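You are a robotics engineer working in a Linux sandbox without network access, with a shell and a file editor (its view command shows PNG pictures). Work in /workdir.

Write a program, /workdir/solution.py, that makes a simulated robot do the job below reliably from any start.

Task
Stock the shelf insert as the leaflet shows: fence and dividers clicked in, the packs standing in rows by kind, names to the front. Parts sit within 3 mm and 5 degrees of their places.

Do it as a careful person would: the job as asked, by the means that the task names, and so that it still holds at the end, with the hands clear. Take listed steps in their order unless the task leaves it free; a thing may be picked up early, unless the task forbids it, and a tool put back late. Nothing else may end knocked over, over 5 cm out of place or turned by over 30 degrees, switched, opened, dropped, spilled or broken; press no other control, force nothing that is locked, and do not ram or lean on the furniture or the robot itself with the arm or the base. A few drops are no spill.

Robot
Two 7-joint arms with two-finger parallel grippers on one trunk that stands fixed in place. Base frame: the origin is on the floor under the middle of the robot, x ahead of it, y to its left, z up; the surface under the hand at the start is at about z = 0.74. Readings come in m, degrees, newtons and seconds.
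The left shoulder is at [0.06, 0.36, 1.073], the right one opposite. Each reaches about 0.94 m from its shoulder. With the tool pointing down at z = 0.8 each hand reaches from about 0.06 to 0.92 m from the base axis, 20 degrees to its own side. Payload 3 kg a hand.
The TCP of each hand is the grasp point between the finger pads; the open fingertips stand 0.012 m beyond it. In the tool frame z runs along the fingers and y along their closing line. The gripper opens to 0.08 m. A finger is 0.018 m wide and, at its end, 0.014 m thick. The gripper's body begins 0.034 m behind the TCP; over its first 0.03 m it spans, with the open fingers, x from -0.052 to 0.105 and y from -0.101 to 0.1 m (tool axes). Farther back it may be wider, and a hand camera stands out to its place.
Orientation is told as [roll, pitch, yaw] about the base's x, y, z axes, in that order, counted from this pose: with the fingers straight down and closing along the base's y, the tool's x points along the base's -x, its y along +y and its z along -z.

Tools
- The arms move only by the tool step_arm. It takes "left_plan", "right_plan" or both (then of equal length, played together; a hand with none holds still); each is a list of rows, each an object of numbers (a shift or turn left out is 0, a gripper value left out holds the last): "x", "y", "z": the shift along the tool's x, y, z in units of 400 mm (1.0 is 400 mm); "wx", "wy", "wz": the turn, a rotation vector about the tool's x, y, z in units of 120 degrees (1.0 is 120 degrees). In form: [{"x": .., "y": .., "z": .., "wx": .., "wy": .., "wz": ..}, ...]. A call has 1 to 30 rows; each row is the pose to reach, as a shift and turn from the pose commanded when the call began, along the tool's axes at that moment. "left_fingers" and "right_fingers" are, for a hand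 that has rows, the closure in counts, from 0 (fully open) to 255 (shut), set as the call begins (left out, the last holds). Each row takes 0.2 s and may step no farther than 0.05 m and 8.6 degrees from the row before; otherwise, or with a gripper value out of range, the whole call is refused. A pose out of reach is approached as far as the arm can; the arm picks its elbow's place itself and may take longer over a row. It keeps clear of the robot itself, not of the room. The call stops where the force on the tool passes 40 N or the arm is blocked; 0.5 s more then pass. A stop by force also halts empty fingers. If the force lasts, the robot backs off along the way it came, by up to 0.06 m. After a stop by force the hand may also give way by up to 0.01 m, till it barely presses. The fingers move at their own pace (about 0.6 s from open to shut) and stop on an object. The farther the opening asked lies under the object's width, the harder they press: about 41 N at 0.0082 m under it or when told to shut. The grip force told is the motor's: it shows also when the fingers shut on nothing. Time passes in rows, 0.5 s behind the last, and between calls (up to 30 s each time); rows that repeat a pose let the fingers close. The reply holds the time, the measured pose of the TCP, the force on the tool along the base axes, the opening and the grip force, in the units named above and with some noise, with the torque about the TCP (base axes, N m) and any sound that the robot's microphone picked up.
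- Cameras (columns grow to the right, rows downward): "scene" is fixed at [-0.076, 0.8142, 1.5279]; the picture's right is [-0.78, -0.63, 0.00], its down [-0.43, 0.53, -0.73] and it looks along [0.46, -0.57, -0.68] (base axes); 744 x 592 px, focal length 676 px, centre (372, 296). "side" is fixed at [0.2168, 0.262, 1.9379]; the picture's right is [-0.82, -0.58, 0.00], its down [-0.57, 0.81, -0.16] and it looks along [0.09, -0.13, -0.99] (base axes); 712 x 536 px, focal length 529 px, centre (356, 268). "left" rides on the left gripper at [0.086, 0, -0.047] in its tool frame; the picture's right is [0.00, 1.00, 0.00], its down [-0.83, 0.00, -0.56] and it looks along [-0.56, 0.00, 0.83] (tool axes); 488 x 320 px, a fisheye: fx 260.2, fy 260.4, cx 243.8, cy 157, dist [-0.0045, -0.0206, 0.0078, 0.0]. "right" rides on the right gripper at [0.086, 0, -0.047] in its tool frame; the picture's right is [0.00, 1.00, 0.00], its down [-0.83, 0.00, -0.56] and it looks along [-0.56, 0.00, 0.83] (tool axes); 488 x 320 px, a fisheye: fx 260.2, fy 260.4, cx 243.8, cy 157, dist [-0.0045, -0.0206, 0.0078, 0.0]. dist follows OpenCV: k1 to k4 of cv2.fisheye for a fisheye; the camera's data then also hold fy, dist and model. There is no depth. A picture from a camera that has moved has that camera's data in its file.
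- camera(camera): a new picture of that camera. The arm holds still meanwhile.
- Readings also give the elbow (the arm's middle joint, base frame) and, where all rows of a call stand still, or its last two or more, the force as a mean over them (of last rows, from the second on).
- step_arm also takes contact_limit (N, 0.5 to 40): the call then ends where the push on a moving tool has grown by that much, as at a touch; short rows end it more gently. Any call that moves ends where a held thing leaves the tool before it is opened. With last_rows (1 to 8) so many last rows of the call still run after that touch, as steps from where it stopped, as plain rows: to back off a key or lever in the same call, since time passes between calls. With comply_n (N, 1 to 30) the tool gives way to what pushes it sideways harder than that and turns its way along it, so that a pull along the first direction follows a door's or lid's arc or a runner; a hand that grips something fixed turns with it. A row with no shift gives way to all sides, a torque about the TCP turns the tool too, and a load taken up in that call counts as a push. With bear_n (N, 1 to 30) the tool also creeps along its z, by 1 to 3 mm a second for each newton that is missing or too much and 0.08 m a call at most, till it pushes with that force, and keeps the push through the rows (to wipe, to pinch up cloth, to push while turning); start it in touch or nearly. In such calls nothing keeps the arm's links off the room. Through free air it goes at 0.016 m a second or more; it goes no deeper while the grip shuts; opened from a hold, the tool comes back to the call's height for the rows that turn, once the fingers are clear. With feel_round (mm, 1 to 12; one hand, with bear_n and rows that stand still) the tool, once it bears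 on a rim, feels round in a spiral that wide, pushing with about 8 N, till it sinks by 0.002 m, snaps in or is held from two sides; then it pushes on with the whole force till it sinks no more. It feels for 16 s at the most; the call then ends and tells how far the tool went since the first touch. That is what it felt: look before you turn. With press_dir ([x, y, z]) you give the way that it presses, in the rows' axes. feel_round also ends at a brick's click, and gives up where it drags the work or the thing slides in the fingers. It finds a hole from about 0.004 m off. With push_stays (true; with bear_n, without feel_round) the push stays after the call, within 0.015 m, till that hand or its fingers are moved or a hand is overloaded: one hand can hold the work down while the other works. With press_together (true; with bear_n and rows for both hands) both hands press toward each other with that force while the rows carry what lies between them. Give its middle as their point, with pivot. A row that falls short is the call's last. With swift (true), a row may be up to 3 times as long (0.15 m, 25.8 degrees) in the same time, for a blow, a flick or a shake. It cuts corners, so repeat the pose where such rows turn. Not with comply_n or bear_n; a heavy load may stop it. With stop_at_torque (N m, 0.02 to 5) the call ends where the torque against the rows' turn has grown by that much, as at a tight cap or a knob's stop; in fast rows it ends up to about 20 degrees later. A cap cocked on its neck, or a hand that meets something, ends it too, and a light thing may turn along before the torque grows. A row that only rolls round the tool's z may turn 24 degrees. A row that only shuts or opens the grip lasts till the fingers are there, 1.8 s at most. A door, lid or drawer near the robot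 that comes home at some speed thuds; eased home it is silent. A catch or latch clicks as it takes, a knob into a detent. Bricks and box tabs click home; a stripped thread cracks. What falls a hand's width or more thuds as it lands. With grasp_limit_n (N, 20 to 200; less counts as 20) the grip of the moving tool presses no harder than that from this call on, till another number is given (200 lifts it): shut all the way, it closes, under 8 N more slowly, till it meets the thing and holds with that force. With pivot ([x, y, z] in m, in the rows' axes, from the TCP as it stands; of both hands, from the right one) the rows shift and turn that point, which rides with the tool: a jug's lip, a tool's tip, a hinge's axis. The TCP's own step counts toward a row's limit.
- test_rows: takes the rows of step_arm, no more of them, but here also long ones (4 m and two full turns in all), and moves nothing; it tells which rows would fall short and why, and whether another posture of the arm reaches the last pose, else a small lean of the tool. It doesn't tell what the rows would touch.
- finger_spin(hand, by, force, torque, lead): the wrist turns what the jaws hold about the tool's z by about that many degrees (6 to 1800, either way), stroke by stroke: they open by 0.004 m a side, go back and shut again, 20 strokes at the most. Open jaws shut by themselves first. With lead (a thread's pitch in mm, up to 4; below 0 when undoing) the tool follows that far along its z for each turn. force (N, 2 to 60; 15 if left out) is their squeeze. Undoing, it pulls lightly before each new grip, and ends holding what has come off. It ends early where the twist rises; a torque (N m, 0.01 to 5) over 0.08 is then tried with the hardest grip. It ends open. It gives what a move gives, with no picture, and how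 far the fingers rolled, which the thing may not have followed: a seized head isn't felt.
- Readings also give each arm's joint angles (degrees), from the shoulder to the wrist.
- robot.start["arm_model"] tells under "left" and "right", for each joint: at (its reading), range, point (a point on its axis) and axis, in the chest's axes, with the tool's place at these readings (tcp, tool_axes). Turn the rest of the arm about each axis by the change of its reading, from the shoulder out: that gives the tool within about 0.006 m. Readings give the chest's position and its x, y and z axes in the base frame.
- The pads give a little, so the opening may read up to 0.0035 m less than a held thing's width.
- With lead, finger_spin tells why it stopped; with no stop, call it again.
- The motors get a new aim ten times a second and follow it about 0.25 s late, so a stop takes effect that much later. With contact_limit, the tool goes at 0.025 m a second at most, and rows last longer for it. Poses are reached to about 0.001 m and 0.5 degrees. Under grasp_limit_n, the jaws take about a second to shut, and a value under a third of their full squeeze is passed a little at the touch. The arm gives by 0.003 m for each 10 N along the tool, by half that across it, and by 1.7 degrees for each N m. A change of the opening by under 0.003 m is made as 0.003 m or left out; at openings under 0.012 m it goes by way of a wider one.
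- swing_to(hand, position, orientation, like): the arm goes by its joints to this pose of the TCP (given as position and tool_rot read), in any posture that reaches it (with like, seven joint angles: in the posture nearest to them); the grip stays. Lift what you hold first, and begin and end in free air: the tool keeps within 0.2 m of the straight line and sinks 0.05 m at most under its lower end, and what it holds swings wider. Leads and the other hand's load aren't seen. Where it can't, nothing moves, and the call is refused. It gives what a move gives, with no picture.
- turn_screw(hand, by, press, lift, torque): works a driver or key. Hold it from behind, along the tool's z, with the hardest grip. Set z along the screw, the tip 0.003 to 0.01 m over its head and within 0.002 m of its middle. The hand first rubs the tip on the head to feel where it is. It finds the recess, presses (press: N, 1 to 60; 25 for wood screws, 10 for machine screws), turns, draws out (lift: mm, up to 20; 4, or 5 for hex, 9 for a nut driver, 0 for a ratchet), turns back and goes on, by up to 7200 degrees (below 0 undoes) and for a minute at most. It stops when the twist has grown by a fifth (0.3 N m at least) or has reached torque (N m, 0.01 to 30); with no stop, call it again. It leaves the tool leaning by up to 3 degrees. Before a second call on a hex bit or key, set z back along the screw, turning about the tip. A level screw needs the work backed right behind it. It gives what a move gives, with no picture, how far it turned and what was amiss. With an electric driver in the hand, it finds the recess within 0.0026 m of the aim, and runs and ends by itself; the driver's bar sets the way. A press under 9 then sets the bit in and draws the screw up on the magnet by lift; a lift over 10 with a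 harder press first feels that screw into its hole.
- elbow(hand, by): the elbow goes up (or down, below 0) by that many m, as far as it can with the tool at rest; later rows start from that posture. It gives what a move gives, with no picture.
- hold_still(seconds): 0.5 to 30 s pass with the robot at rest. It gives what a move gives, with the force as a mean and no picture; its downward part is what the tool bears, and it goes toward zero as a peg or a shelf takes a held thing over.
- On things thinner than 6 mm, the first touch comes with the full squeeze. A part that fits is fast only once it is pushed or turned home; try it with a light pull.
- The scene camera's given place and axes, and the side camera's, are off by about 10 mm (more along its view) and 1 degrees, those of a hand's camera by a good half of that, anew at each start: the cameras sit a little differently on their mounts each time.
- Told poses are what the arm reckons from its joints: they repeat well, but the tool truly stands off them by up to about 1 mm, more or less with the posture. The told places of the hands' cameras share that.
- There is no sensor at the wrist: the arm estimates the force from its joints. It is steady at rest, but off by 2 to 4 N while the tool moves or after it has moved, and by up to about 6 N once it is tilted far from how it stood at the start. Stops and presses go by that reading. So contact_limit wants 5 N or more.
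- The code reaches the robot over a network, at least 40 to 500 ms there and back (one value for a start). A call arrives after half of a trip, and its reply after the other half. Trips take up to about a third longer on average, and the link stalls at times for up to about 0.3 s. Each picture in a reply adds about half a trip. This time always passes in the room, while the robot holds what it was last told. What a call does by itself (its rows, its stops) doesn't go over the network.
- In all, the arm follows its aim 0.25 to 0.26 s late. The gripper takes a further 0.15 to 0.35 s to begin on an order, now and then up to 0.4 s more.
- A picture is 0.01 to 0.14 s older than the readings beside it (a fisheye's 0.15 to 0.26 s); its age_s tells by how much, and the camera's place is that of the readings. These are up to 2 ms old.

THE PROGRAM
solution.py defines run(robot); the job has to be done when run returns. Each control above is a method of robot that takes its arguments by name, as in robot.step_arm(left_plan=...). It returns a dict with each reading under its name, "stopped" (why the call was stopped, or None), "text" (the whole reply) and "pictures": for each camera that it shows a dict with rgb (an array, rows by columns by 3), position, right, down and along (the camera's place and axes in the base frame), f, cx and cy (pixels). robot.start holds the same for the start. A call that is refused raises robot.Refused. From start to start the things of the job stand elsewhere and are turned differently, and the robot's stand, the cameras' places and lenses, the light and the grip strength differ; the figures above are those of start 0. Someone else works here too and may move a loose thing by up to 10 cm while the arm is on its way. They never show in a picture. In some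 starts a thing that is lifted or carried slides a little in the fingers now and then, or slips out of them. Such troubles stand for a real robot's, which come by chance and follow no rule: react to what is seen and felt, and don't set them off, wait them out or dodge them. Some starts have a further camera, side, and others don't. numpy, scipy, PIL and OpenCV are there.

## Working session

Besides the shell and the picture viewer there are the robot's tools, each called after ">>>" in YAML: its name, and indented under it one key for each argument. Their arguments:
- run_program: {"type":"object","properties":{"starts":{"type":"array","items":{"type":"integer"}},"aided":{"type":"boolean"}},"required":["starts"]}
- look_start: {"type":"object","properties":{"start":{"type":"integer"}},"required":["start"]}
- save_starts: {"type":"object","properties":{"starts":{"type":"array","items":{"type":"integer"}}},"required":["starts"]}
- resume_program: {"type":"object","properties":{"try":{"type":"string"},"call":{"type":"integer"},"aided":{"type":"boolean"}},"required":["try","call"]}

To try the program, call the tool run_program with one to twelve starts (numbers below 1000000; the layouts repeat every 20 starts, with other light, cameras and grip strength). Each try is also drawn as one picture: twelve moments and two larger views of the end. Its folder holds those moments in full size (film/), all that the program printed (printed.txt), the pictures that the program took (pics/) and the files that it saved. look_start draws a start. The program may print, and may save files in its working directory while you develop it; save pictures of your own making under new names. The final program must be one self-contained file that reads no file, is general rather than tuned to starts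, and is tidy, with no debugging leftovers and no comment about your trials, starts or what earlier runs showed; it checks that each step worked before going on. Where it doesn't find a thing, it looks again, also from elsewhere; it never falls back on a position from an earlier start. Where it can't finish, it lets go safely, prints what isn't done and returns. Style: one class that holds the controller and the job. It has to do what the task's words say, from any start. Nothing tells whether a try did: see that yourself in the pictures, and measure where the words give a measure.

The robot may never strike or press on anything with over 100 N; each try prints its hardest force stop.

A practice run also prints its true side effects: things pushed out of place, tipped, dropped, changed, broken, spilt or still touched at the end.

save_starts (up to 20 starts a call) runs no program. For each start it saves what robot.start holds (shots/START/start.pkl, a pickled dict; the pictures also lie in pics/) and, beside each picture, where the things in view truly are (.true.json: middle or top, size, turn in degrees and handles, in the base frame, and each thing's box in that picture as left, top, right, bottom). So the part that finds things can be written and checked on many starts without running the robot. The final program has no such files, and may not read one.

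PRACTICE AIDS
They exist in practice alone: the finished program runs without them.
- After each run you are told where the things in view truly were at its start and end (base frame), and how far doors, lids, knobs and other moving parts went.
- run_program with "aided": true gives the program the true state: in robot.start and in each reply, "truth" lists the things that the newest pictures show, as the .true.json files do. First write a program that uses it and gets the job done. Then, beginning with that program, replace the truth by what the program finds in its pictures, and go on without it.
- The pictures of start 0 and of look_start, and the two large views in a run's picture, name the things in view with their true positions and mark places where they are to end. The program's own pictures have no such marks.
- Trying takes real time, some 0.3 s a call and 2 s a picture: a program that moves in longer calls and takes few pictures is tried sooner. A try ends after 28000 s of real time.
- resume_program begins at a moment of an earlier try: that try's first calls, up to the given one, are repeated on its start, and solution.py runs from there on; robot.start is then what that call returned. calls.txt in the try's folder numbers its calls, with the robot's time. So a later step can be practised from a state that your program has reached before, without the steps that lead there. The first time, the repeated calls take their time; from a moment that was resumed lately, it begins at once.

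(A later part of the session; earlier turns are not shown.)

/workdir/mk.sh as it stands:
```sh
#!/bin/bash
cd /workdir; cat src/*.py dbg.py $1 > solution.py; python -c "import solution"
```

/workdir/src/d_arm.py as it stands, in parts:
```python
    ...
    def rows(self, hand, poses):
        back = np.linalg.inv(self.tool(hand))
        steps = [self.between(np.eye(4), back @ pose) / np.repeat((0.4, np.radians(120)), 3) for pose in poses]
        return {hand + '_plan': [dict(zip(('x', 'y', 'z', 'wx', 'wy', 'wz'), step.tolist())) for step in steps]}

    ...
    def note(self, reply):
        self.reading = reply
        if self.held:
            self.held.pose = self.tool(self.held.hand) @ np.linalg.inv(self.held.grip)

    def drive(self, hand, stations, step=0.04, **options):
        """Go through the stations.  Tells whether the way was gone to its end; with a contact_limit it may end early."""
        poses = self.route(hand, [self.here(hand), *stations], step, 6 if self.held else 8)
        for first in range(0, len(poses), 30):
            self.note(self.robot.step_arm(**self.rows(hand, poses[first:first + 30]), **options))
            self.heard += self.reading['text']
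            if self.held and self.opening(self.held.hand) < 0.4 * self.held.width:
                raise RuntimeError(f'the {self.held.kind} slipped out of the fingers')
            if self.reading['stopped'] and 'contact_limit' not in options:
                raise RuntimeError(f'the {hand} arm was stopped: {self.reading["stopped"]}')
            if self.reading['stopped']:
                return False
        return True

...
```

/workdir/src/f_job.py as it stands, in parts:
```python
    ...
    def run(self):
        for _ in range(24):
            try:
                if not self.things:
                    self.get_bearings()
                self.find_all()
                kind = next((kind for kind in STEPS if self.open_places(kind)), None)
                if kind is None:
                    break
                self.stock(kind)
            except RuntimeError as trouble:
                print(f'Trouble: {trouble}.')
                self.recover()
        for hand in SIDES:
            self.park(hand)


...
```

View /workdir/start0/pics/000_scene.png

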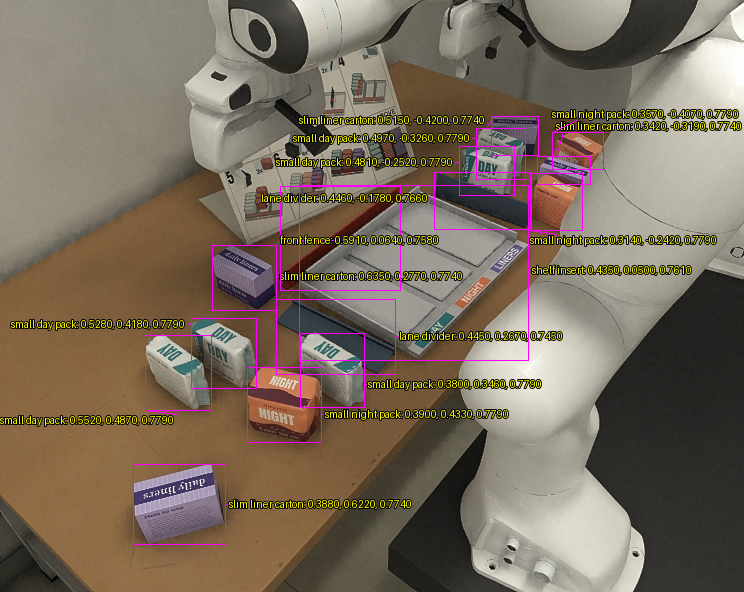

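```bash
cd /workdir && ls runs | tail -20; cat runs/013_start4/log.txt | cut -c1-220 | tail -50; tail -8 runs/013_start4/calls.txt | cut -c1-300
```

```text
008_start3
008_start4
008_start5
009_start0
009_start1
009_start11
009_start19
009_start28
009_start30
009_start36
009_start38
009_start6
009_start7
010_start1
010_start7
011_start7
012_start7
013_start1
013_start11
013_start4
 guess insert True False [0.9 -0.125 0.74] (0.72 0.77 0.43 0.26 -0) 0.49
calibrated (0.9392 0.9215) err[0.2 0.4 0 -0]
===== day (0 90) 102 pic 30
examine day (0.82 0.86 0.69 0.48 0.75) 0.1105 err[-0.6 -0.3 0.5 -1]
plan right 4.55 0 1 [0.038 0 0.026] [-0.46 -0.2 -0.87] [0.401 -0.663 0.824] [0.87 0 -0.5]
hover (0.87 0.9 0.75 0.86 1.04) err[-0.2 -0.1 0.5 -0.3]
w 0.0346
held err[-0.3 -0.5 0.6 66.5]tilt90
GONE day [0.427 -0.663 0.786] (0.34 0.75 0 0.43 0.42)
PUT day (0.34 0.75 0 0.43 0.42) [0 0] err[3.5 -23.4 28.5 -71]tilt90 TRUE[-3.6 23.4 -28.5 71 90]
TROUBLE RuntimeError: lost 148.4 pic 36
===== liner (0 90) 163.1 pic 39
examine liner (0.86 0.88 1 0.39 0.82) 0.07777 err[0.3 1 0 0.5]
plan left 3.83 10 1 [-0.013 0 0.022] [0.35 -0.36 -0.87] [0.536 0.538 0.8] [0.43 0.75 -0.5]
hover (0.9 0.92 0.89 0.73 0.95) err[0.6 0.6 0 0.7]
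w 0.0435
held err[-0.6 -0.6 -0.3 -59.2]tilt90
PUT liner (0.87 0.97 0.88 0.34 1.08) [0.0014 0.1301] err[1 0.9 0 106]tilt90 TRUE[-0.4 0.4 0 150 90]
===== liner (90 0) 206.3 pic 45
examine liner (0.92 0.94 0.97 0.35 0.98) 0.08033 err[-0.3 -0.1 0 106]tilt90
examine liner (0.9 0.92 0.95 0.71 0.94) 0.1264 err[-0.1 0.1 0 106]tilt90
plan left 3.89 1 2 [-0.027 -0.015 0] [0.43 -0.25 -0.87] [0.54 0.477 0.778] [0.87 0 -0.5]
hover (0.9 0.93 0.9 1.22 0.93) err[0.3 -0 0 106]tilt90
w 0.0662
Traceback (most recent call last):
  File "solution.py", line 1290, in run
    try: (experiment(s) if 'experiment' in globals() else s.run())
          ~~~~~~~~~~^^^
  File "solution.py", line 1330, in experiment
    elif y<-.02: exp_turn(s,('day','liner'))
                 ~~~~~~~~^^^^^^^^^^^^^^^^^^^
  File "solution.py", line 1323, in exp_turn
    s.pick(t,plan,[v for v in views if v.hand==plan.hand]); s.log('w',t.width); s.put(plan)
                                                                                ~~~~~^^^^^^
  File "solution.py", line 1124, in put
    self.drive(hand, stations[:-1] or stations, 0.03)
    ~~~~~~~~~~^^^^^^^^^^^^^^^^^^^^^^^^^^^^^^^^^^^^^^^
  File "solution.py", line 683, in drive
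    self.note(self.robot.step_arm(**self.rows(hand, poses[first:first + 30]), **options))
              ~~~~~~~~~~~~~~~~~~~^^^^^^^^^^^^^^^^^^^^^^^^^^^^^^^^^^^^^^^^^^^^^^^^^^^^^^^
  File "solution.py", line 1243, in g
    rep=f(**k)
Refused: row 1 steps farther than a row can; nothing moved

end 233.9 49 20.5
146 218.9 s step_arm
147 219.1 s camera
148 220.8 s step_arm
149 222.9 s step_arm
150 224.6 s step_arm
151 225.7 s step_arm
152 225.9 s camera
153 233.9 s step_arm
```

```bash
cd /workdir && python - <<'E'
import re
p='src/d_arm.py'; s=open(p).read()
s=s.replace("""        for first in range(0, len(poses), 30):
            self.note(self.robot.step_arm(**self.rows(hand, poses[first:first + 30]), **options))
""","""        for first in range(0, len(poses) - 1, 29):
            self.note(self.robot.step_arm(**self.rows(hand, poses[first:first + 30]), **options))
""")
open(p,'w').write(s)
p='src/f_job.py'; s=open(p).read()
s=s.replace("except RuntimeError as trouble:","except (RuntimeError, self.robot.Refused) as trouble:")
open(p,'w').write(s)
E
./mk.sh
```

```text
(no output)
```

>>> run_program:
  starts: [41,42,43,44,45,46,49,52,53,54,55,57]
  aided: true

```text
start 41: the program ran to its end; ended at 538 s after 380 calls; force stops 0; side effects: none; picture: runs/014_start41/film.png
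truly, at the start (base frame, m): small day pack middle [0.506, 0.269, 0.779], turned -16.0 degrees; slim liner carton middle [0.793, 0.225, 0.774], turned 110.0 degrees; small night pack middle [0.483, 0.361, 0.779], turned 175.0 degrees; small day pack middle [0.693, 0.357, 0.779], turned -179.0 degrees; slim liner carton middle [0.413, 0.519, 0.774], turned -38.0 degrees; small day pack middle [0.541, 0.49, 0.779], turned -27.0 degrees; small night pack middle [0.492, -0.286, 0.779], turned 5.0 degrees; small day pack middle [0.611, -0.293, 0.779], turned -174.0 degrees; slim liner carton middle [0.461, -0.365, 0.774], turned -179.0 degrees; small day pack middle [0.582, -0.383, 0.779], turned -167.0 degrees; small night pack middle [0.506, -0.476, 0.779], turned -145.0 degrees; slim liner carton middle [0.735, -0.267, 0.774], turned -44.0 degrees; front fence middle [0.707, -0.002, 0.758], turned -82.0 degrees; lane divider middle [0.487, 0.205, 0.766], turned -92.0 degrees; lane divider middle [0.533, -0.212, 0.766], turned -96.0 degrees; shelf insert middle [0.534, 0.0, 0.761], turned -90.0 degrees
truly, at the end (base frame, m): small day pack middle [0.506, 0.269, 0.779], turned -16.0 degrees; slim liner carton middle [0.793, 0.225, 0.774], turned 110.0 degrees; small night pack middle [0.483, 0.361, 0.779], turned 175.0 degrees; small day pack middle [0.693, 0.357, 0.779], turned -179.0 degrees; slim liner carton middle [0.413, 0.519, 0.774], turned -38.0 degrees; small day pack middle [0.541, 0.49, 0.779], turned -27.0 degrees; small night pack middle [0.492, -0.286, 0.779], turned 5.0 degrees; small day pack middle [0.611, -0.293, 0.779], turned -174.0 degrees; slim liner carton middle [0.461, -0.365, 0.774], turned -179.0 degrees; small day pack middle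 [0.582, -0.383, 0.779], turned -167.0 degrees; small night pack middle [0.506, -0.476, 0.779], turned -145.0 degrees; slim liner carton middle [0.735, -0.267, 0.774], turned -44.0 degrees; front fence middle [0.443, 0.0, 0.766], turned -90.0 degrees; lane divider middle [0.487, 0.205, 0.766], turned -92.0 degrees; lane divider middle [0.533, -0.212, 0.766], turned -96.0 degrees
Trouble: the divider is not where it was.
Trouble: the divider is not where it was.
Trouble: the divider is not where it was.
Trouble: the divider is not where it was.
Trouble: the divider is not where it was.
Trouble: the divider is not where it was.
Trouble: the divider is not where it was.
Trouble: the divider is not where it was.
Trouble: the divider is not where it was.
Trouble: the divider is not where it was.
Trouble: the divider is not where it was.
Trouble: the divider is not where it was.
Trouble: the divider is not where it was.
Trouble: the divider is not where it was.
Trouble: the divider is not where it was.
Trouble: the divider is not where it was.
Trouble: the divider is not where it was.
Trouble: the divider is not where it was.
Trouble: the divider is not where it was.
Trouble: the divider is not where it was.
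Trouble: the divider is not where it was.
Trouble: the divider is not where it was.
Trouble: the divider is not where it was.

start 42: the program ran to its end; ended at 859 s after 435 calls; force stops 0; side effects: none; picture: runs/014_start42/film.png
truly, at the start (base frame, m): small day pack middle [0.324, 0.226, 0.779], turned 2.0 degrees; slim liner carton middle [0.62, 0.296, 0.774], turned -6.0 degrees; small night pack middle [0.34, 0.365, 0.779], turned -174.0 degrees; small day pack middle [0.576, 0.376, 0.779], turned -174.0 degrees; slim liner carton middle [0.313, 0.456, 0.774], turned -15.0 degrees; small day pack middle [0.488, 0.47, 0.779], turned -25.0 degrees; small night pack middle [0.312, -0.301, 0.779], turned 0.0 degrees; small day pack middle [0.459, -0.289, 0.779], turned 5.0 degrees; slim liner carton middle [0.336, -0.565, 0.774], turned 9.0 degrees; small day pack middle [0.542, -0.366, 0.779], turned 22.0 degrees; small night pack middle [0.391, -0.401, 0.779], turned -81.0 degrees; slim liner carton middle [0.491, -0.473, 0.774], turned 80.0 degrees; front fence middle [0.6, -0.018, 0.758], turned -89.0 degrees; lane divider middle [0.49, 0.229, 0.766], turned -95.0 degrees; lane divider middle [0.449, -0.209, 0.766], turned -92.0 degrees; shelf insert middle [0.434, 0.0, 0.761], turned -90.0 degrees
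truly, at the end (base frame, m): small day pack middle [0.45, 0.109, 0.793], turned -88.0 degrees; slim liner carton middle [0.373, -0.114, 0.788], turned -90.0 degrees; small night pack middle [0.382, 0.0, 0.793], turned -90.0 degrees; small day pack middle [0.487, 0.11, 0.793], turned -89.0 degrees; slim liner carton middle [0.424, -0.115, 0.788], turned -90.0 degrees; small day pack middle [0.531, 0.114, 0.793], turned -89.0 degrees; small night pack middle [0.45, -0.001, 0.793], turned -90.0 degrees; small day pack middle [0.367, 0.114, 0.793], turned -90.0 degrees; slim liner carton middle [0.336, -0.565, 0.774], turned 9.0 degrees; small day pack middle [0.409, 0.114, 0.793], turned -90.0 degrees; small night pack middle [0.517, -0.001, 0.793], turned -91.0 degrees; slim liner carton middle [0.491, -0.473, 0.774], turned 80.0 degrees; front fence middle [0.343, 0.0, 0.766], turned -90.0 degrees; lane divider middle [0.453, 0.057, 0.774], turned -90.0 degrees; lane divider middle [0.453, -0.057, 0.774], turned -90.0 degrees; shelf insert middle [0.434, 0.0, 0.761], turned -90.0 degrees
Trouble: the divider is not where it was.
Traceback (most recent call last):
  File "solution.py", line 1290, in run
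    try: (experiment(s) if 'experiment' in globals() else s.run())
                                                          ~~~~~^^
  File "solution.py", line 1218, in run
    self.stock(kind)
    ~~~~~~~~~~^^^^^^
  File "solution.py", line 1192, in stock
    thing = min(loose, key=lambda thing: (thing.tries, self.nearer(thing.pose[:3, 3]) == self.nearer(first),
ValueError: min() iterable argument is empty

start 43: the program ran to its end; ended at 551 s after 372 calls; force stops 0; side effects: none; picture: runs/014_start43/film.png
truly, at the start (base frame, m): small day pack middle [0.409, 0.335, 0.779], turned -172.0 degrees; slim liner carton middle [0.685, 0.381, 0.774], turned -98.0 degrees; small night pack middle [0.369, 0.457, 0.779], turned -162.0 degrees; small day pack middle [0.527, 0.41, 0.779], turned -83.0 degrees; slim liner carton middle [0.355, 0.585, 0.774], turned -129.0 degrees; small day pack middle [0.609, 0.517, 0.779], turned -20.0 degrees; small night pack middle [0.385, -0.239, 0.779], turned 4.0 degrees; small day pack middle [0.5, -0.236, 0.779], turned 176.0 degrees; slim liner carton middle [0.334, -0.332, 0.774], turned 169.0 degrees; small day pack middle [0.49, -0.326, 0.779], turned -16.0 degrees; small night pack middle [0.381, -0.441, 0.779], turned -165.0 degrees; slim liner carton middle [0.696, -0.24, 0.774], turned 91.0 degrees; front fence middle [0.606, 0.004, 0.758], turned -87.0 degrees; lane divider middle [0.473, 0.27, 0.766], turned -90.0 degrees; lane divider middle [0.423, -0.169, 0.766], turned -97.0 degrees; shelf insert middle [0.434, 0.05, 0.761], turned -90.0 degrees
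truly, at the end (base frame, m): small day pack middle [0.409, 0.335, 0.779], turned -172.0 degrees; slim liner carton middle [0.685, 0.381, 0.774], turned -98.0 degrees; small night pack middle [0.369, 0.457, 0.779], turned -162.0 degrees; small day pack middle [0.527, 0.41, 0.779], turned -83.0 degrees; slim liner carton middle [0.355, 0.585, 0.774], turned -129.0 degrees; small day pack middle [0.609, 0.517, 0.779], turned -20.0 degrees; small night pack middle [0.385, -0.239, 0.779], turned 4.0 degrees; small day pack middle [0.5, -0.236, 0.779], turned 176.0 degrees; slim liner carton middle [0.334, -0.332, 0.774], turned 169.0 degrees; small day pack middle [0.49, -0.326, 0.779], turned -16.0 degrees; small night pack middle [0.381, -0.441, 0.779], turned -165.0 degrees; slim liner carton middle [0.696, -0.24, 0.774], turned 91.0 degrees; front fence middle [0.343, 0.05, 0.766], turned -90.0 degrees; lane divider middle [0.473, 0.27, 0.766], turned -90.0 degrees; lane divider middle [0.423, -0.169, 0.766], turned -97.0 degrees
Trouble: the divider is not where it was.
Trouble: the divider is not where it was.
Trouble: the divider is not where it was.
Trouble: the divider is not where it was.
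Trouble: the divider is not where it was.
Trouble: the divider is not where it was.
Trouble: the divider is not where it was.
Trouble: the divider is not where it was.
Trouble: the divider is not where it was.
Trouble: the divider is not where it was.
Trouble: the divider is not where it was.
Trouble: the divider is not where it was.
Trouble: the divider is not where it was.
Trouble: the divider is not where it was.
Trouble: the divider is not where it was.
Trouble: the divider is not where it was.
Trouble: the divider is not where it was.
Trouble: the divider is not where it was.
Trouble: the divider is not where it was.
Trouble: the divider is not where it was.
Trouble: the divider is not where it was.
Trouble: the divider is not where it was.
Trouble: the divider is not where it was.

start 44: the program ran to its end; ended at 220 s after 133 calls; force stops 0; side effects: fence is still touched; picture: runs/014_start44/film.png
truly, at the start (base frame, m): small day pack middle [0.444, 0.226, 0.779], turned -6.0 degrees; slim liner carton middle [0.834, 0.152, 0.774], turned -163.0 degrees; small night pack middle [0.446, 0.319, 0.779], turned -176.0 degrees; small day pack middle [0.589, 0.229, 0.779], turned 167.0 degrees; slim liner carton middle [0.611, 0.503, 0.774], turned -46.0 degrees; small day pack middle [0.658, 0.344, 0.779], turned 23.0 degrees; small night pack middle [0.439, -0.332, 0.779], turned 5.0 degrees; small day pack middle [0.582, -0.337, 0.779], turned 25.0 degrees; slim liner carton middle [0.424, -0.42, 0.774], turned 165.0 degrees; small day pack middle [0.619, -0.459, 0.779], turned 1.0 degrees; small night pack middle [0.461, -0.539, 0.779], turned 51.0 degrees; slim liner carton middle [0.615, -0.565, 0.774], turned 143.0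 degrees; front fence middle [0.709, -0.006, 0.758], turned -89.0 degrees; lane divider middle [0.571, 0.167, 0.766], turned -96.0 degrees; lane divider middle [0.518, -0.263, 0.766], turned -89.0 degrees; shelf insert middle [0.534, -0.05, 0.761], turned -90.0 degrees
truly, at the end (base frame, m): small day pack middle [0.444, 0.226, 0.779], turned -6.0 degrees; slim liner carton middle [0.834, 0.152, 0.774], turned -163.0 degrees; small night pack middle [0.446, 0.319, 0.779], turned -176.0 degrees; small day pack middle [0.589, 0.229, 0.779], turned 167.0 degrees; slim liner carton middle [0.611, 0.503, 0.774], turned -46.0 degrees; small day pack middle [0.658, 0.344, 0.779], turned 23.0 degrees; small night pack middle [0.439, -0.332, 0.779], turned 5.0 degrees; small day pack middle [0.582, -0.337, 0.779], turned 25.0 degrees; slim liner carton middle [0.424, -0.42, 0.774], turned 165.0 degrees; small day pack middle [0.619, -0.459, 0.779], turned 1.0 degrees; small night pack middle [0.461, -0.539, 0.779], turned 51.0 degrees; slim liner carton middle [0.615, -0.565, 0.774], turned 143.0 degrees; front fence middle [0.443, -0.069, 0.778], turned -90.0 degrees; lane divider middle [0.571, 0.167, 0.766], turned -96.0 degrees; lane divider middle [0.518, -0.263, 0.766], turned -89.0 degrees; shelf insert middle [0.534, -0.05, 0.761], turned -90.0 degrees
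Trouble: the fence does not click in.
 File "solution.py", line 1290, in run
    try: (experiment(s) if 'experiment' in globals() else s.run())
                                                          ~~~~~^^
  File "solution.py", line 1221, in run
    self.recover()
    ~~~~~~~~~~~~^^
  File "solution.py", line 1287, in recover
    s.log('TROUBLE',traceback.format_exc().strip().split('\n')[-1],s.reading['time'],'pic',s.n); super().recover()
                                                                                                 ~~~~~~~~~~~~~~~^^
  File "solution.py", line 1154, in recover
    raise SystemExit
SystemExit

start 45: the program ran to its end; ended at 660 s after 425 calls; force stops 0; side effects: none; picture: runs/014_start45/film.png
truly, at the start (base frame, m): small day pack middle [0.394, 0.328, 0.779], turned 13.0 degrees; slim liner carton middle [0.647, 0.318, 0.774], turned -103.0 degrees; small night pack middle [0.359, 0.408, 0.779], turned -172.0 degrees; small day pack middle [0.507, 0.408, 0.779], turned -174.0 degrees; slim liner carton middle [0.321, 0.555, 0.774], turned 82.0 degrees; small day pack middle [0.433, 0.503, 0.779], turned 171.0 degrees; small night pack middle [0.37, -0.289, 0.779], turned -31.0 degrees; small day pack middle [0.501, -0.245, 0.779], turned -156.0 degrees; slim liner carton middle [0.619, -0.5, 0.774], turned 17.0 degrees; small day pack middle [0.59, -0.33, 0.779], turned 0.0 degrees; small night pack middle [0.385, -0.389, 0.779], turned -176.0 degrees; slim liner carton middle [0.685, -0.196, 0.774], turned -24.0 degrees; front fence middle [0.623, 0.056, 0.758], turned -94.0 degrees; lane divider middle [0.414, 0.259, 0.766], turned -94.0 degrees; lane divider middle [0.362, -0.154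, 0.766], turned -94.0 degrees; shelf insert middle [0.435, 0.05, 0.761], turned -90.0 degrees
truly, at the end (base frame, m): small day pack middle [0.45, 0.164, 0.793], turned -90.0 degrees; slim liner carton middle [0.373, -0.065, 0.788], turned -90.0 degrees; small night pack middle [0.52, 0.055, 0.793], turned -91.0 degrees; small day pack middle [0.491, 0.163, 0.793], turned -90.0 degrees; slim liner carton middle [0.424, -0.063, 0.788], turned -90.0 degrees; small day pack middle [0.532, 0.163, 0.793], turned -90.0 degrees; small night pack middle [0.383, 0.049, 0.793], turned -90.0 degrees; small day pack middle [0.368, 0.164, 0.793], turned -90.0 degrees; slim liner carton middle [0.619, -0.5, 0.774], turned 17.0 degrees; small day pack middle [0.408, 0.164, 0.793], turned -89.0 degrees; small night pack middle [0.449, 0.051, 0.793], turned -90.0 degrees; slim liner carton middle [0.475, -0.064, 0.788], turned -90.0 degrees; front fence middle [0.343, 0.05, 0.766], turned -90.0 degrees; lane divider middle [0.453, 0.107, 0.774], turned -90.0 degrees; lane divider middle [0.453, -0.007, 0.774], turned -90.0 degrees; shelf insert middle [0.434, 0.05, 0.761], turned -90.0 degrees
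 843, in remeasure
    for freedom in self.settle(thing), FREE:
                   ~~~~~~~~~~~^^^^^^^
  File "solution.py", line 833, in settle
    floor = TABLE_Z + self.in_insert(pose) * (FLOOR if thing.kind in LANES else GROOVE)
                      ~~~~~~~~~~~~~~^^^^^^
  File "solution.py", line 823, in in_insert
    return (np.abs((np.linalg.inv(self.insert.pose) @ pose)[:2, 3]) < self.insert.model.high[:2]).all()
                                  ^^^^^^^^^^^
  File "solution.py", line 814, in insert
    return next(thing for thing in self.things if thing.kind == 'insert')
StopIteration

start 46: the program ran to its end; ended at 160 s after 110 calls; force stops 0; side effects: fence is still touched; picture: runs/014_start46/film.png
truly, at the start (base frame, m): small day pack middle [0.464, 0.383, 0.779], turned 162.0 degrees; slim liner carton middle [0.619, 0.381, 0.774], turned 2.0 degrees; small night pack middle [0.402, 0.5, 0.779], turned 163.0 degrees; small day pack middle [0.534, 0.468, 0.779], turned -170.0 degrees; slim liner carton middle [0.464, 0.636, 0.774], turned -28.0 degrees; small day pack middle [0.617, 0.556, 0.779], turned -168.0 degrees; small night pack middle [0.365, -0.22, 0.779], turned -7.0 degrees; small day pack middle [0.532, -0.191, 0.779], turned -177.0 degrees; slim liner carton middle [0.588, -0.275, 0.774], turned -3.0 degrees; small day pack middle [0.699, -0.182, 0.779], turned -4.0 degrees; small night pack middle [0.45, -0.371, 0.779], turned 59.0 degrees; slim liner carton middle [0.589, -0.438, 0.774], turned -76.0 degrees; front fence middle [0.658, 0.03, 0.758], turned -86.0 degrees; lane divider middle [0.501, 0.305, 0.766], turned -94.0 degrees; lane divider middle [0.493, -0.124, 0.766], turned -91.0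 degrees; shelf insert middle [0.484, 0.1, 0.761], turned -90.0 degrees
truly, at the end (base frame, m): small day pack middle [0.464, 0.383, 0.779], turned 162.0 degrees; slim liner carton middle [0.619, 0.381, 0.774], turned 2.0 degrees; small night pack middle [0.402, 0.5, 0.779], turned 163.0 degrees; small day pack middle [0.534, 0.468, 0.779], turned -170.0 degrees; slim liner carton middle [0.464, 0.636, 0.774], turned -28.0 degrees; small day pack middle [0.617, 0.556, 0.779], turned -168.0 degrees; small night pack middle [0.365, -0.22, 0.779], turned -7.0 degrees; small day pack middle [0.532, -0.191, 0.779], turned -177.0 degrees; slim liner carton middle [0.588, -0.275, 0.774], turned -3.0 degrees; small day pack middle [0.699, -0.182, 0.779], turned -4.0 degrees; small night pack middle [0.45, -0.371, 0.779], turned 59.0 degrees; slim liner carton middle [0.589, -0.438, 0.774], turned -76.0 degrees; front fence middle [0.393, 0.101, 0.782], turned -90.0 degrees; lane divider middle [0.501, 0.305, 0.766], turned -94.0 degrees; lane divider middle [0.493, -0.124, 0.766], turned -91.0 degrees; shelf insert middle [0.485, 0.1, 0.761], turned -90.0 degrees
Trouble: the fence does not click in.
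 File "solution.py", line 1290, in run
    try: (experiment(s) if 'experiment' in globals() else s.run())
                                                          ~~~~~^^
  File "solution.py", line 1221, in run
    self.recover()
    ~~~~~~~~~~~~^^
  File "solution.py", line 1287, in recover
    s.log('TROUBLE',traceback.format_exc().strip().split('\n')[-1],s.reading['time'],'pic',s.n); super().recover()
                                                                                                 ~~~~~~~~~~~~~~~^^
  File "solution.py", line 1154, in recover
    raise SystemExit
SystemExit

start 49: the program ran to its end; ended at 618 s after 378 calls; force stops 0; side effects: none; picture: runs/014_start49/film.png
truly, at the start (base frame, m): small day pack middle [0.466, 0.269, 0.779], turned 8.0 degrees; slim liner carton middle [0.61, 0.238, 0.774], turned 0.0 degrees; small night pack middle [0.482, 0.353, 0.779], turned -171.0 degrees; small day pack middle [0.652, 0.304, 0.779], turned 171.0 degrees; slim liner carton middle [0.447, 0.529, 0.774], turned 83.0 degrees; small day pack middle [0.613, 0.43, 0.779], turned 21.0 degrees; small night pack middle [0.492, -0.337, 0.779], turned 10.0 degrees; small day pack middle [0.635, -0.355, 0.779], turned 162.0 degrees; slim liner carton middle [0.625, -0.608, 0.774], turned -156.0 degrees; small day pack middle [0.663, -0.448, 0.779], turned 178.0 degrees; small night pack middle [0.461, -0.575, 0.779], turned 86.0 degrees; slim liner carton middle [0.534, -0.452, 0.774], turned -33.0 degrees; front fence middle [0.713, 0.029, 0.758], turned -84.0 degrees; lane divider middle [0.522, 0.172, 0.766], turned -92.0 degrees; lane divider middle [0.545, -0.272, 0.766], turned -92.0 degrees; shelf insert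 middle [0.534, -0.05, 0.761], turned -90.0 degrees
truly, at the end (base frame, m): small day pack middle [0.466, 0.269, 0.779], turned 8.0 degrees; slim liner carton middle [0.61, 0.238, 0.774], turned 0.0 degrees; small night pack middle [0.482, 0.353, 0.779], turned -171.0 degrees; small day pack middle [0.652, 0.304, 0.779], turned 171.0 degrees; slim liner carton middle [0.447, 0.529, 0.774], turned 83.0 degrees; small day pack middle [0.613, 0.43, 0.779], turned 21.0 degrees; small night pack middle [0.492, -0.337, 0.779], turned 10.0 degrees; small day pack middle [0.635, -0.355, 0.779], turned 162.0 degrees; slim liner carton middle [0.625, -0.608, 0.774], turned -156.0 degrees; small day pack middle [0.663, -0.448, 0.779], turned 178.0 degrees; small night pack middle [0.461, -0.575, 0.779], turned 86.0 degrees; slim liner carton middle [0.534, -0.452, 0.774], turned -33.0 degrees; front fence middle [0.443, -0.05, 0.766], turned -90.0 degrees; lane divider middle [0.522, 0.172, 0.766], turned -92.0 degrees; lane divider middle [0.545, -0.272, 0.766], turned -92.0 degrees
Trouble: the divider is not where it was.
Trouble: the divider is not where it was.
Trouble: the divider is not where it was.
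Trouble: the divider is not where it was.
Trouble: the divider is not where it was.
Trouble: the divider is not where it was.
Trouble: the divider is not where it was.
Trouble: the divider is not where it was.
Trouble: the divider is not where it was.
Trouble: the divider is not where it was.
Trouble: the divider is not where it was.
Trouble: the divider is not where it was.
Trouble: the divider is not where it was.
Trouble: the divider is not where it was.
Trouble: the divider is not where it was.
Trouble: the divider is not where it was.
Trouble: the divider is not where it was.
Trouble: the divider is not where it was.
Trouble: the divider is not where it was.
Trouble: the divider is not where it was.
Trouble: the divider is not where it was.
Trouble: the divider is not where it was.
Trouble: the divider is not where it was.

start 52: the program ran to its end; ended at 640 s after 438 calls; force stops 0; side effects: none; picture: runs/014_start52/film.png
truly, at the start (base frame, m): small day pack middle [0.353, 0.223, 0.779], turned 3.0 degrees; slim liner carton middle [0.483, 0.247, 0.774], turned 150.0 degrees; small night pack middle [0.362, 0.322, 0.779], turned 180.0 degrees; small day pack middle [0.61, 0.288, 0.779], turned 167.0 degrees; slim liner carton middle [0.489, 0.371, 0.774], turned 60.0 degrees; small day pack middle [0.62, 0.411, 0.779], turned 21.0 degrees; small night pack middle [0.323, -0.335, 0.779], turned 6.0 degrees; small day pack middle [0.524, -0.353, 0.779], turned -164.0 degrees; slim liner carton middle [0.38, -0.428, 0.774], turned 173.0 degrees; small day pack middle [0.519, -0.43, 0.779], turned -11.0 degrees; small night pack middle [0.452, -0.536, 0.779], turned 140.0 degrees; slim liner carton middle [0.592, -0.575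, 0.774], turned -86.0 degrees; front fence middle [0.594, -0.034, 0.758], turned -86.0 degrees; lane divider middle [0.438, 0.166, 0.766], turned -95.0 degrees; lane divider middle [0.461, -0.273, 0.766], turned -89.0 degrees; shelf insert middle [0.434, -0.05, 0.761], turned -90.0 degrees
truly, at the end (base frame, m): small day pack middle [0.353, 0.223, 0.779], turned 3.0 degrees; slim liner carton middle [0.483, 0.247, 0.774], turned 150.0 degrees; small night pack middle [0.362, 0.322, 0.779], turned 180.0 degrees; small day pack middle [0.61, 0.288, 0.779], turned 167.0 degrees; slim liner carton middle [0.489, 0.371, 0.774], turned 60.0 degrees; small day pack middle [0.62, 0.411, 0.779], turned 21.0 degrees; small night pack middle [0.323, -0.335, 0.779], turned 6.0 degrees; small day pack middle [0.524, -0.353, 0.779], turned -164.0 degrees; slim liner carton middle [0.38, -0.428, 0.774], turned 173.0 degrees; small day pack middle [0.519, -0.43, 0.779], turned -11.0 degrees; small night pack middle [0.452, -0.536, 0.779], turned 140.0 degrees; slim liner carton middle [0.592, -0.575, 0.774], turned -86.0 degrees; front fence middle [0.343, -0.05, 0.766], turned -90.0 degrees; lane divider middle [0.438, 0.166, 0.766], turned -95.0 degrees; lane divider middle [0.453, -0.107, 0.774], turned -90.0 degrees
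Trouble: the divider slipped out of the fingers.
Trouble: the divider is not where it was.
Trouble: the divider is not where it was.
Trouble: the divider is not where it was.
Trouble: the divider is not where it was.
Trouble: the divider is not where it was.
Trouble: the divider is not where it was.
Trouble: the divider is not where it was.
Trouble: the divider is not where it was.
Trouble: the divider is not where it was.
Trouble: the divider is not where it was.
Trouble: the divider is not where it was.
Trouble: the divider is not where it was.
Trouble: the divider is not where it was.
Trouble: the divider is not where it was.
Trouble: the divider is not where it was.
Trouble: the divider is not where it was.
Trouble: the divider is not where it was.
Trouble: the divider has moved.
Trouble: the divider has moved.
Trouble: the divider has moved.
Trouble: the divider has moved.

start 53: the program ran to its end; ended at 347 s after 200 calls; force stops 0; side effects: none; picture: runs/014_start53/film.png
truly, at the start (base frame, m): small day pack middle [0.386, 0.224, 0.779], turned -3.0 degrees; slim liner carton middle [0.321, -0.012, 0.774], turned -90.0 degrees; small night pack middle [0.397, 0.307, 0.779], turned 6.0 degrees; small day pack middle [0.566, 0.328, 0.779], turned 175.0 degrees; slim liner carton middle [0.386, 0.415, 0.774], turned 91.0 degrees; small day pack middle [0.689, 0.292, 0.779], turned 11.0 degrees; small night pack middle [0.395, -0.326, 0.779], turned 1.0 degrees; small day pack middle [0.546, -0.347, 0.779], turned -177.0 degrees; slim liner carton middle [0.485, -0.432, 0.774], turned -156.0 degrees; small day pack middle [0.621, -0.436, 0.779], turned -13.0 degrees; small night pack middle [0.416, -0.546, 0.779], turned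 -158.0 degrees; slim liner carton middle [0.637, -0.58, 0.774], turned -82.0 degrees; front fence middle [0.661, -0.091, 0.758], turned -86.0 degrees; lane divider middle [0.488, 0.173, 0.766], turned -87.0 degrees; lane divider middle [0.51, -0.269, 0.766], turned -88.0 degrees; shelf insert middle [0.484, -0.05, 0.761], turned -90.0 degrees
truly, at the end (base frame, m): small day pack middle [0.386, 0.224, 0.779], turned -3.0 degrees; slim liner carton middle [0.321, -0.012, 0.774], turned -90.0 degrees; small night pack middle [0.397, 0.307, 0.779], turned 6.0 degrees; small day pack middle [0.566, 0.328, 0.779], turned 175.0 degrees; slim liner carton middle [0.386, 0.415, 0.774], turned 91.0 degrees; small day pack middle [0.689, 0.292, 0.779], turned 11.0 degrees; small night pack middle [0.395, -0.326, 0.779], turned 1.0 degrees; small day pack middle [0.543, -0.282, 0.758], turned -177.0 degrees; slim liner carton middle [0.485, -0.432, 0.774], turned -156.0 degrees; small day pack middle [0.621, -0.436, 0.779], turned -13.0 degrees; small night pack middle [0.416, -0.546, 0.779], turned -158.0 degrees; slim liner carton middle [0.637, -0.58, 0.774], turned -82.0 degrees; front fence middle [0.393, -0.05, 0.766], turned -90.0 degrees; lane divider middle [0.503, 0.007, 0.774], turned 90.0 degrees; lane divider middle [0.503, -0.107, 0.774], turned -90.0 degrees; shelf insert middle [0.484, -0.05, 0.761], turned -90.0 degrees
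Trouble: the divider is not where it was.
Trouble: the divider is not where it was.
Trouble: the right arm was stopped: stopped in row 4 (right hand): the held thing left the tool; the commanded pose is now the measured one.
 File "solution.py", line 1290, in run
    try: (experiment(s) if 'experiment' in globals() else s.run())
                                                          ~~~~~^^
  File "solution.py", line 1221, in run
    self.recover()
    ~~~~~~~~~~~~^^
  File "solution.py", line 1287, in recover
    s.log('TROUBLE',traceback.format_exc().strip().split('\n')[-1],s.reading['time'],'pic',s.n); super().recover()
                                                                                                 ~~~~~~~~~~~~~~~^^
  File "solution.py", line 1154, in recover
    raise SystemExit
SystemExit

start 54: the program ran to its end; ended at 642 s after 398 calls; force stops 1, the hardest at 40 N; side effects: fence is still touched; picture: runs/014_start54/film.png
truly, at the start (base frame, m): small day pack middle [0.333, 0.248, 0.779], turned -174.0 degrees; slim liner carton middle [0.605, 0.293, 0.774], turned 0.0 degrees; small night pack middle [0.37, 0.397, 0.779], turned 21.0 degrees; small day pack middle [0.461, 0.293, 0.779], turned 166.0 degrees; slim liner carton middle [0.349, 0.579, 0.774], turned -140.0 degrees; small day pack middle [0.613, 0.42, 0.779], turned 20.0 degrees; small night pack middle [0.345, -0.284, 0.779], turned -176.0 degrees; small day pack middle [0.479, -0.283, 0.779], turned -172.0 degrees; slim liner carton middle [0.626, -0.396, 0.774], turned -13.0 degrees; small day pack middle [0.487, -0.371, 0.779], turned -10.0 degrees; small night pack middle [0.34, -0.456, 0.779], turned 168.0 degrees; slim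 liner carton middle [0.489, -0.507, 0.774], turned -154.0 degrees; front fence middle [0.595, -0.08, 0.758], turned -89.0 degrees; lane divider middle [0.503, 0.205, 0.766], turned -91.0 degrees; lane divider middle [0.469, -0.212, 0.766], turned -91.0 degrees; shelf insert leaflet middle [0.751, -0.068, 0.873], turned -87.0 degrees
truly, at the end (base frame, m): small day pack middle [0.333, 0.248, 0.779], turned -174.0 degrees; slim liner carton middle [0.605, 0.293, 0.774], turned 0.0 degrees; small night pack middle [0.37, 0.397, 0.779], turned 21.0 degrees; small day pack middle [0.461, 0.293, 0.779], turned 166.0 degrees; slim liner carton middle [0.349, 0.579, 0.774], turned -140.0 degrees; small day pack middle [0.613, 0.42, 0.779], turned 20.0 degrees; small night pack middle [0.345, -0.284, 0.779], turned -176.0 degrees; small day pack middle [0.479, -0.283, 0.779], turned -172.0 degrees; slim liner carton middle [0.626, -0.396, 0.774], turned -13.0 degrees; small day pack middle [0.487, -0.371, 0.779], turned -10.0 degrees; small night pack middle [0.34, -0.456, 0.779], turned 168.0 degrees; slim liner carton middle [0.489, -0.507, 0.774], turned -154.0 degrees; front fence middle [0.342, -0.001, 0.777], turned -90.0 degrees; lane divider middle [0.451, 0.059, 0.774], turned -91.0 degrees; lane divider middle [0.456, -0.093, 0.794], turned -93.0 degrees; shelf insert middle [0.432, 0.002, 0.761], turned -91.0 degrees
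Trouble: the divider is not where it was.
Trouble: the divider is not where it was.
Trouble: the divider is not where it was.
Trouble: there is no way to take the divider.
Trouble: there is no way to take the divider.
Trouble: the divider is not where it was.
Trouble: the divider is not where it was.
Trouble: the divider has moved.
Trouble: the divider is not where it was.
Trouble: the divider has moved.
Trouble: the divider is not where it was.
Trouble: the divider is not where it was.
Trouble: the divider slipped out of the fingers.
Trouble: the divider has moved.
Trouble: the divider has moved.
Trouble: the fence does not click in.
 File "solution.py", line 1290, in run
    try: (experiment(s) if 'experiment' in globals() else s.run())
                                                          ~~~~~^^
  File "solution.py", line 1221, in run
    self.recover()
    ~~~~~~~~~~~~^^
  File "solution.py", line 1287, in recover
    s.log('TROUBLE',traceback.format_exc().strip().split('\n')[-1],s.reading['time'],'pic',s.n); super().recover()
                                                                                                 ~~~~~~~~~~~~~~~^^
  File "solution.py", line 1154, in recover
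    raise SystemExit
SystemExit

start 55: the program ran to its end; ended at 956 s after 498 calls; force stops 1, the hardest at 40 N; side effects: none; picture: runs/014_start55/film.png
truly, at the start (base frame, m): small day pack middle [0.399, 0.269, 0.779], turned 10.0 degrees; slim liner carton middle [0.593, 0.281, 0.774], turned -180.0 degrees; small night pack middle [0.399, 0.367, 0.779], turned 171.0 degrees; small day pack middle [0.554, 0.37, 0.779], turned -153.0 degrees; slim liner carton middle [0.42, 0.491, 0.774], turned 118.0 degrees; small day pack middle [0.6, 0.482, 0.779], turned -22.0 degrees; small night pack middle [0.372, -0.263, 0.779], turned -24.0 degrees; small day pack middle [0.577, -0.305, 0.779], turned 179.0 degrees; slim liner carton middle [0.399, -0.351, 0.774], turned -175.0 degrees; small day pack middle [0.605, -0.395, 0.779], turned -168.0 degrees; small night pack middle [0.389, -0.474, 0.779], turned -166.0 degrees; slim liner carton middle [0.53, -0.492, 0.774], turned 128.0 degrees; front fence middle [0.641, 0.041, 0.758], turned -92.0 degrees; lane divider middle [0.474, 0.205, 0.766], turned -88.0 degrees; lane divider middle [0.561, -0.217, 0.766], turned -79.0 degrees; shelf insert middle [0.484, 0.0, 0.761], turned -90.0 degrees
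truly, at the end (base frame, m): small day pack middle [0.498, 0.112, 0.793], turned -89.0 degrees; slim liner carton middle [0.422, -0.114, 0.788], turned -90.0 degrees; small night pack middle [0.561, 0.002, 0.793], turned -88.0 degrees; small day pack middle [0.541, 0.115, 0.793], turned -89.0 degrees; slim liner carton middle [0.473, -0.113, 0.788], turned -90.0 degrees; small day pack middle [0.581, 0.114, 0.793], turned -89.0 degrees; small night pack middle [0.432, 0.0, 0.793], turned -91.0 degrees; small day pack middle [0.415, 0.116, 0.793], turned -90.0 degrees; slim liner carton middle [0.399, -0.351, 0.774], turned -175.0 degrees; small day pack middle [0.457, 0.116, 0.793], turned -90.0 degrees; small night pack middle [0.499, 0.001, 0.793], turned -90.0 degrees; slim liner carton middle [0.53, -0.492, 0.774], turned 128.0 degrees; front fence middle [0.393, 0.0, 0.766], turned -90.0 degrees; lane divider middle [0.503, 0.057, 0.774], turned -90.0 degrees; lane divider middle [0.503, -0.057, 0.774], turned -90.0 degrees; shelf insert middle [0.484, 0.0, 0.761], turned -90.0 degrees
Trouble: the fingers did not take the night.
Trouble: the right arm was stopped: stopped in row 11 (right hand): the force on the tool passed its limit at 40 N (the readings are from after the stop); the commanded pose is now the measured one.
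 843, in remeasure
    for freedom in self.settle(thing), FREE:
                   ~~~~~~~~~~~^^^^^^^
  File "solution.py", line 833, in settle
    floor = TABLE_Z + self.in_insert(pose) * (FLOOR if thing.kind in LANES else GROOVE)
                      ~~~~~~~~~~~~~~^^^^^^
  File "solution.py", line 823, in in_insert
    return (np.abs((np.linalg.inv(self.insert.pose) @ pose)[:2, 3]) < self.insert.model.high[:2]).all()
                                  ^^^^^^^^^^^
  File "solution.py", line 814, in insert
    return next(thing for thing in self.things if thing.kind == 'insert')
StopIteration

start 57: the program ran to its end; ended at 616 s after 404 calls; force stops 0; side effects: none; picture: runs/014_start57/film.png
truly, at the start (base frame, m): small day pack middle [0.389, 0.283, 0.779], turned -19.0 degrees; slim liner carton middle [0.59, 0.278, 0.774], turned 7.0 degrees; small night pack middle [0.419, 0.412, 0.779], turned 161.0 degrees; small day pack middle [0.606, 0.376, 0.779], turned 167.0 degrees; slim liner carton middle [0.468, 0.548, 0.774], turned 131.0 degrees; small day pack middle [0.625, 0.474, 0.779], turned 11.0 degrees; small night pack middle [0.377, -0.293, 0.779], turned 0.0 degrees; small day pack middle [0.569, -0.306, 0.779], turned -180.0 degrees; slim liner carton middle [0.41, -0.377, 0.774], turned 176.0 degrees; small day pack middle [0.61, -0.404, 0.779], turned 20.0 degrees; small night pack middle [0.385, -0.484, 0.779], turned 139.0 degrees; slim liner carton middle [0.623, -0.523, 0.774], turned -82.0 degrees; front fence middle [0.689, -0.063, 0.758], turned -94.0 degrees; lane divider middle [0.495, 0.214, 0.766], turned -91.0 degrees; lane divider middle [0.515, -0.217, 0.766], turned -86.0 degrees; shelf insert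 middle [0.484, 0.0, 0.761], turned -90.0 degrees
truly, at the end (base frame, m): small day pack middle [0.389, 0.283, 0.779], turned -19.0 degrees; slim liner carton middle [0.59, 0.278, 0.774], turned 7.0 degrees; small night pack middle [0.419, 0.412, 0.779], turned 161.0 degrees; small day pack middle [0.606, 0.376, 0.779], turned 167.0 degrees; slim liner carton middle [0.468, 0.548, 0.774], turned 131.0 degrees; small day pack middle [0.625, 0.474, 0.779], turned 11.0 degrees; small night pack middle [0.377, -0.293, 0.779], turned 0.0 degrees; small day pack middle [0.569, -0.306, 0.779], turned -180.0 degrees; slim liner carton middle [0.41, -0.377, 0.774], turned 176.0 degrees; small day pack middle [0.61, -0.404, 0.779], turned 20.0 degrees; small night pack middle [0.385, -0.484, 0.779], turned 139.0 degrees; slim liner carton middle [0.623, -0.523, 0.774], turned -82.0 degrees; front fence middle [0.393, 0.0, 0.766], turned -90.0 degrees; lane divider middle [0.495, 0.214, 0.766], turned -91.0 degrees; lane divider middle [0.503, -0.057, 0.774], turned -90.0 degrees
Trouble: the divider is not where it was.
Trouble: the divider is not where it was.
Trouble: the divider is not where it was.
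Trouble: the divider is not where it was.
Trouble: the divider is not where it was.
Trouble: the divider is not where it was.
Trouble: the divider is not where it was.
Trouble: the divider is not where it was.
Trouble: the divider is not where it was.
Trouble: the divider is not where it was.
Trouble: the divider is not where it was.
Trouble: the divider is not where it was.
Trouble: the divider is not where it was.
Trouble: the divider is not where it was.
Trouble: the divider is not where it was.
Trouble: the divider is not where it was.
Trouble: the divider is not where it was.
Trouble: the divider is not where it was.
Trouble: the divider is not where it was.
Trouble: the divider is not where it was.
Trouble: the divider is not where it was.
Trouble: the divider is not where it was.
```

```bash
cd /workdir; for s in 41 43 49 52 57; do echo "## $s"; grep -E "GONE|UNSEEN|guess div" runs/014_start$s/log.txt | cut -c1-140 | head -4; done; echo; grep -hE "SLIDE|THUD" runs/014_*/log.txt | cut -c1-120 | head -40
```

```text
## 41
GONE divider [0.534 -0.213 0.766] (0.32 0.58 0.6 0.3 0)
GONE divider [0.535 -0.213 0.766] (0.41 0.61 0.42 0.3 0)
GONE divider [0.534 -0.212 0.766] (0.47 0.67 0.39 0.28 0)
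 guess divider True True [0.534 -0.212 0.766] (0.49 0.65 0.83 0.56 0) 0.31
## 43
GONE divider [0.422 -0.17 0.766] (0.3 0.54 0.34 0.2 0)
GONE divider [0.423 -0.169 0.766] (0.37 0.59 0.27 0.16 0)
GONE divider [0.423 -0.17 0.766] (0.3 0.55 0.33 0.2 0)
 guess divider True True [0.423 -0.17 0.766] (0.35 0.57 0.84 0.51 0) 0.29
## 49
GONE divider [0.546 -0.272 0.766] (0.57 0.73 0.29 0.2 0)
 guess divider True True [0.546 -0.272 0.766] (0.38 0.61 0.78 0.6 0) 0.35
GONE divider [0.546 -0.272 0.766] (0.72 0.82 0.4 0.19 0)
 guess divider True True [0.545 -0.272 0.766] (0.35 0.59 0.81 0.61 0) 0.33
## 52
GONE divider [0.461 -0.273 0.762] (0.81 0.89 0.35 0.67 0)
GONE divider [0.461 -0.275 0.766] (0.84 0.91 0.29 0.36 0)
 guess divider True True [0.461 -0.275 0.766] (0.64 0.73 0.95 0.63 0) 0.35
GONE divider [0.461 -0.275 0.766] (0.86 0.92 0.44 0.35 0)
## 57
GONE divider [0.513 -0.217 0.766] (0.81 0.9 0.39 0.36 0)
GONE divider [0.513 -0.217 0.766] (0.86 0.93 0.38 0.36 0)
GONE divider [0.494 0.212 0.76] (0.87 0.91 0.49 0.52 0)
 guess divider True True [0.495 0.215 0.766] (0.75 0.82 0.88 0.59 0) 0.36
```

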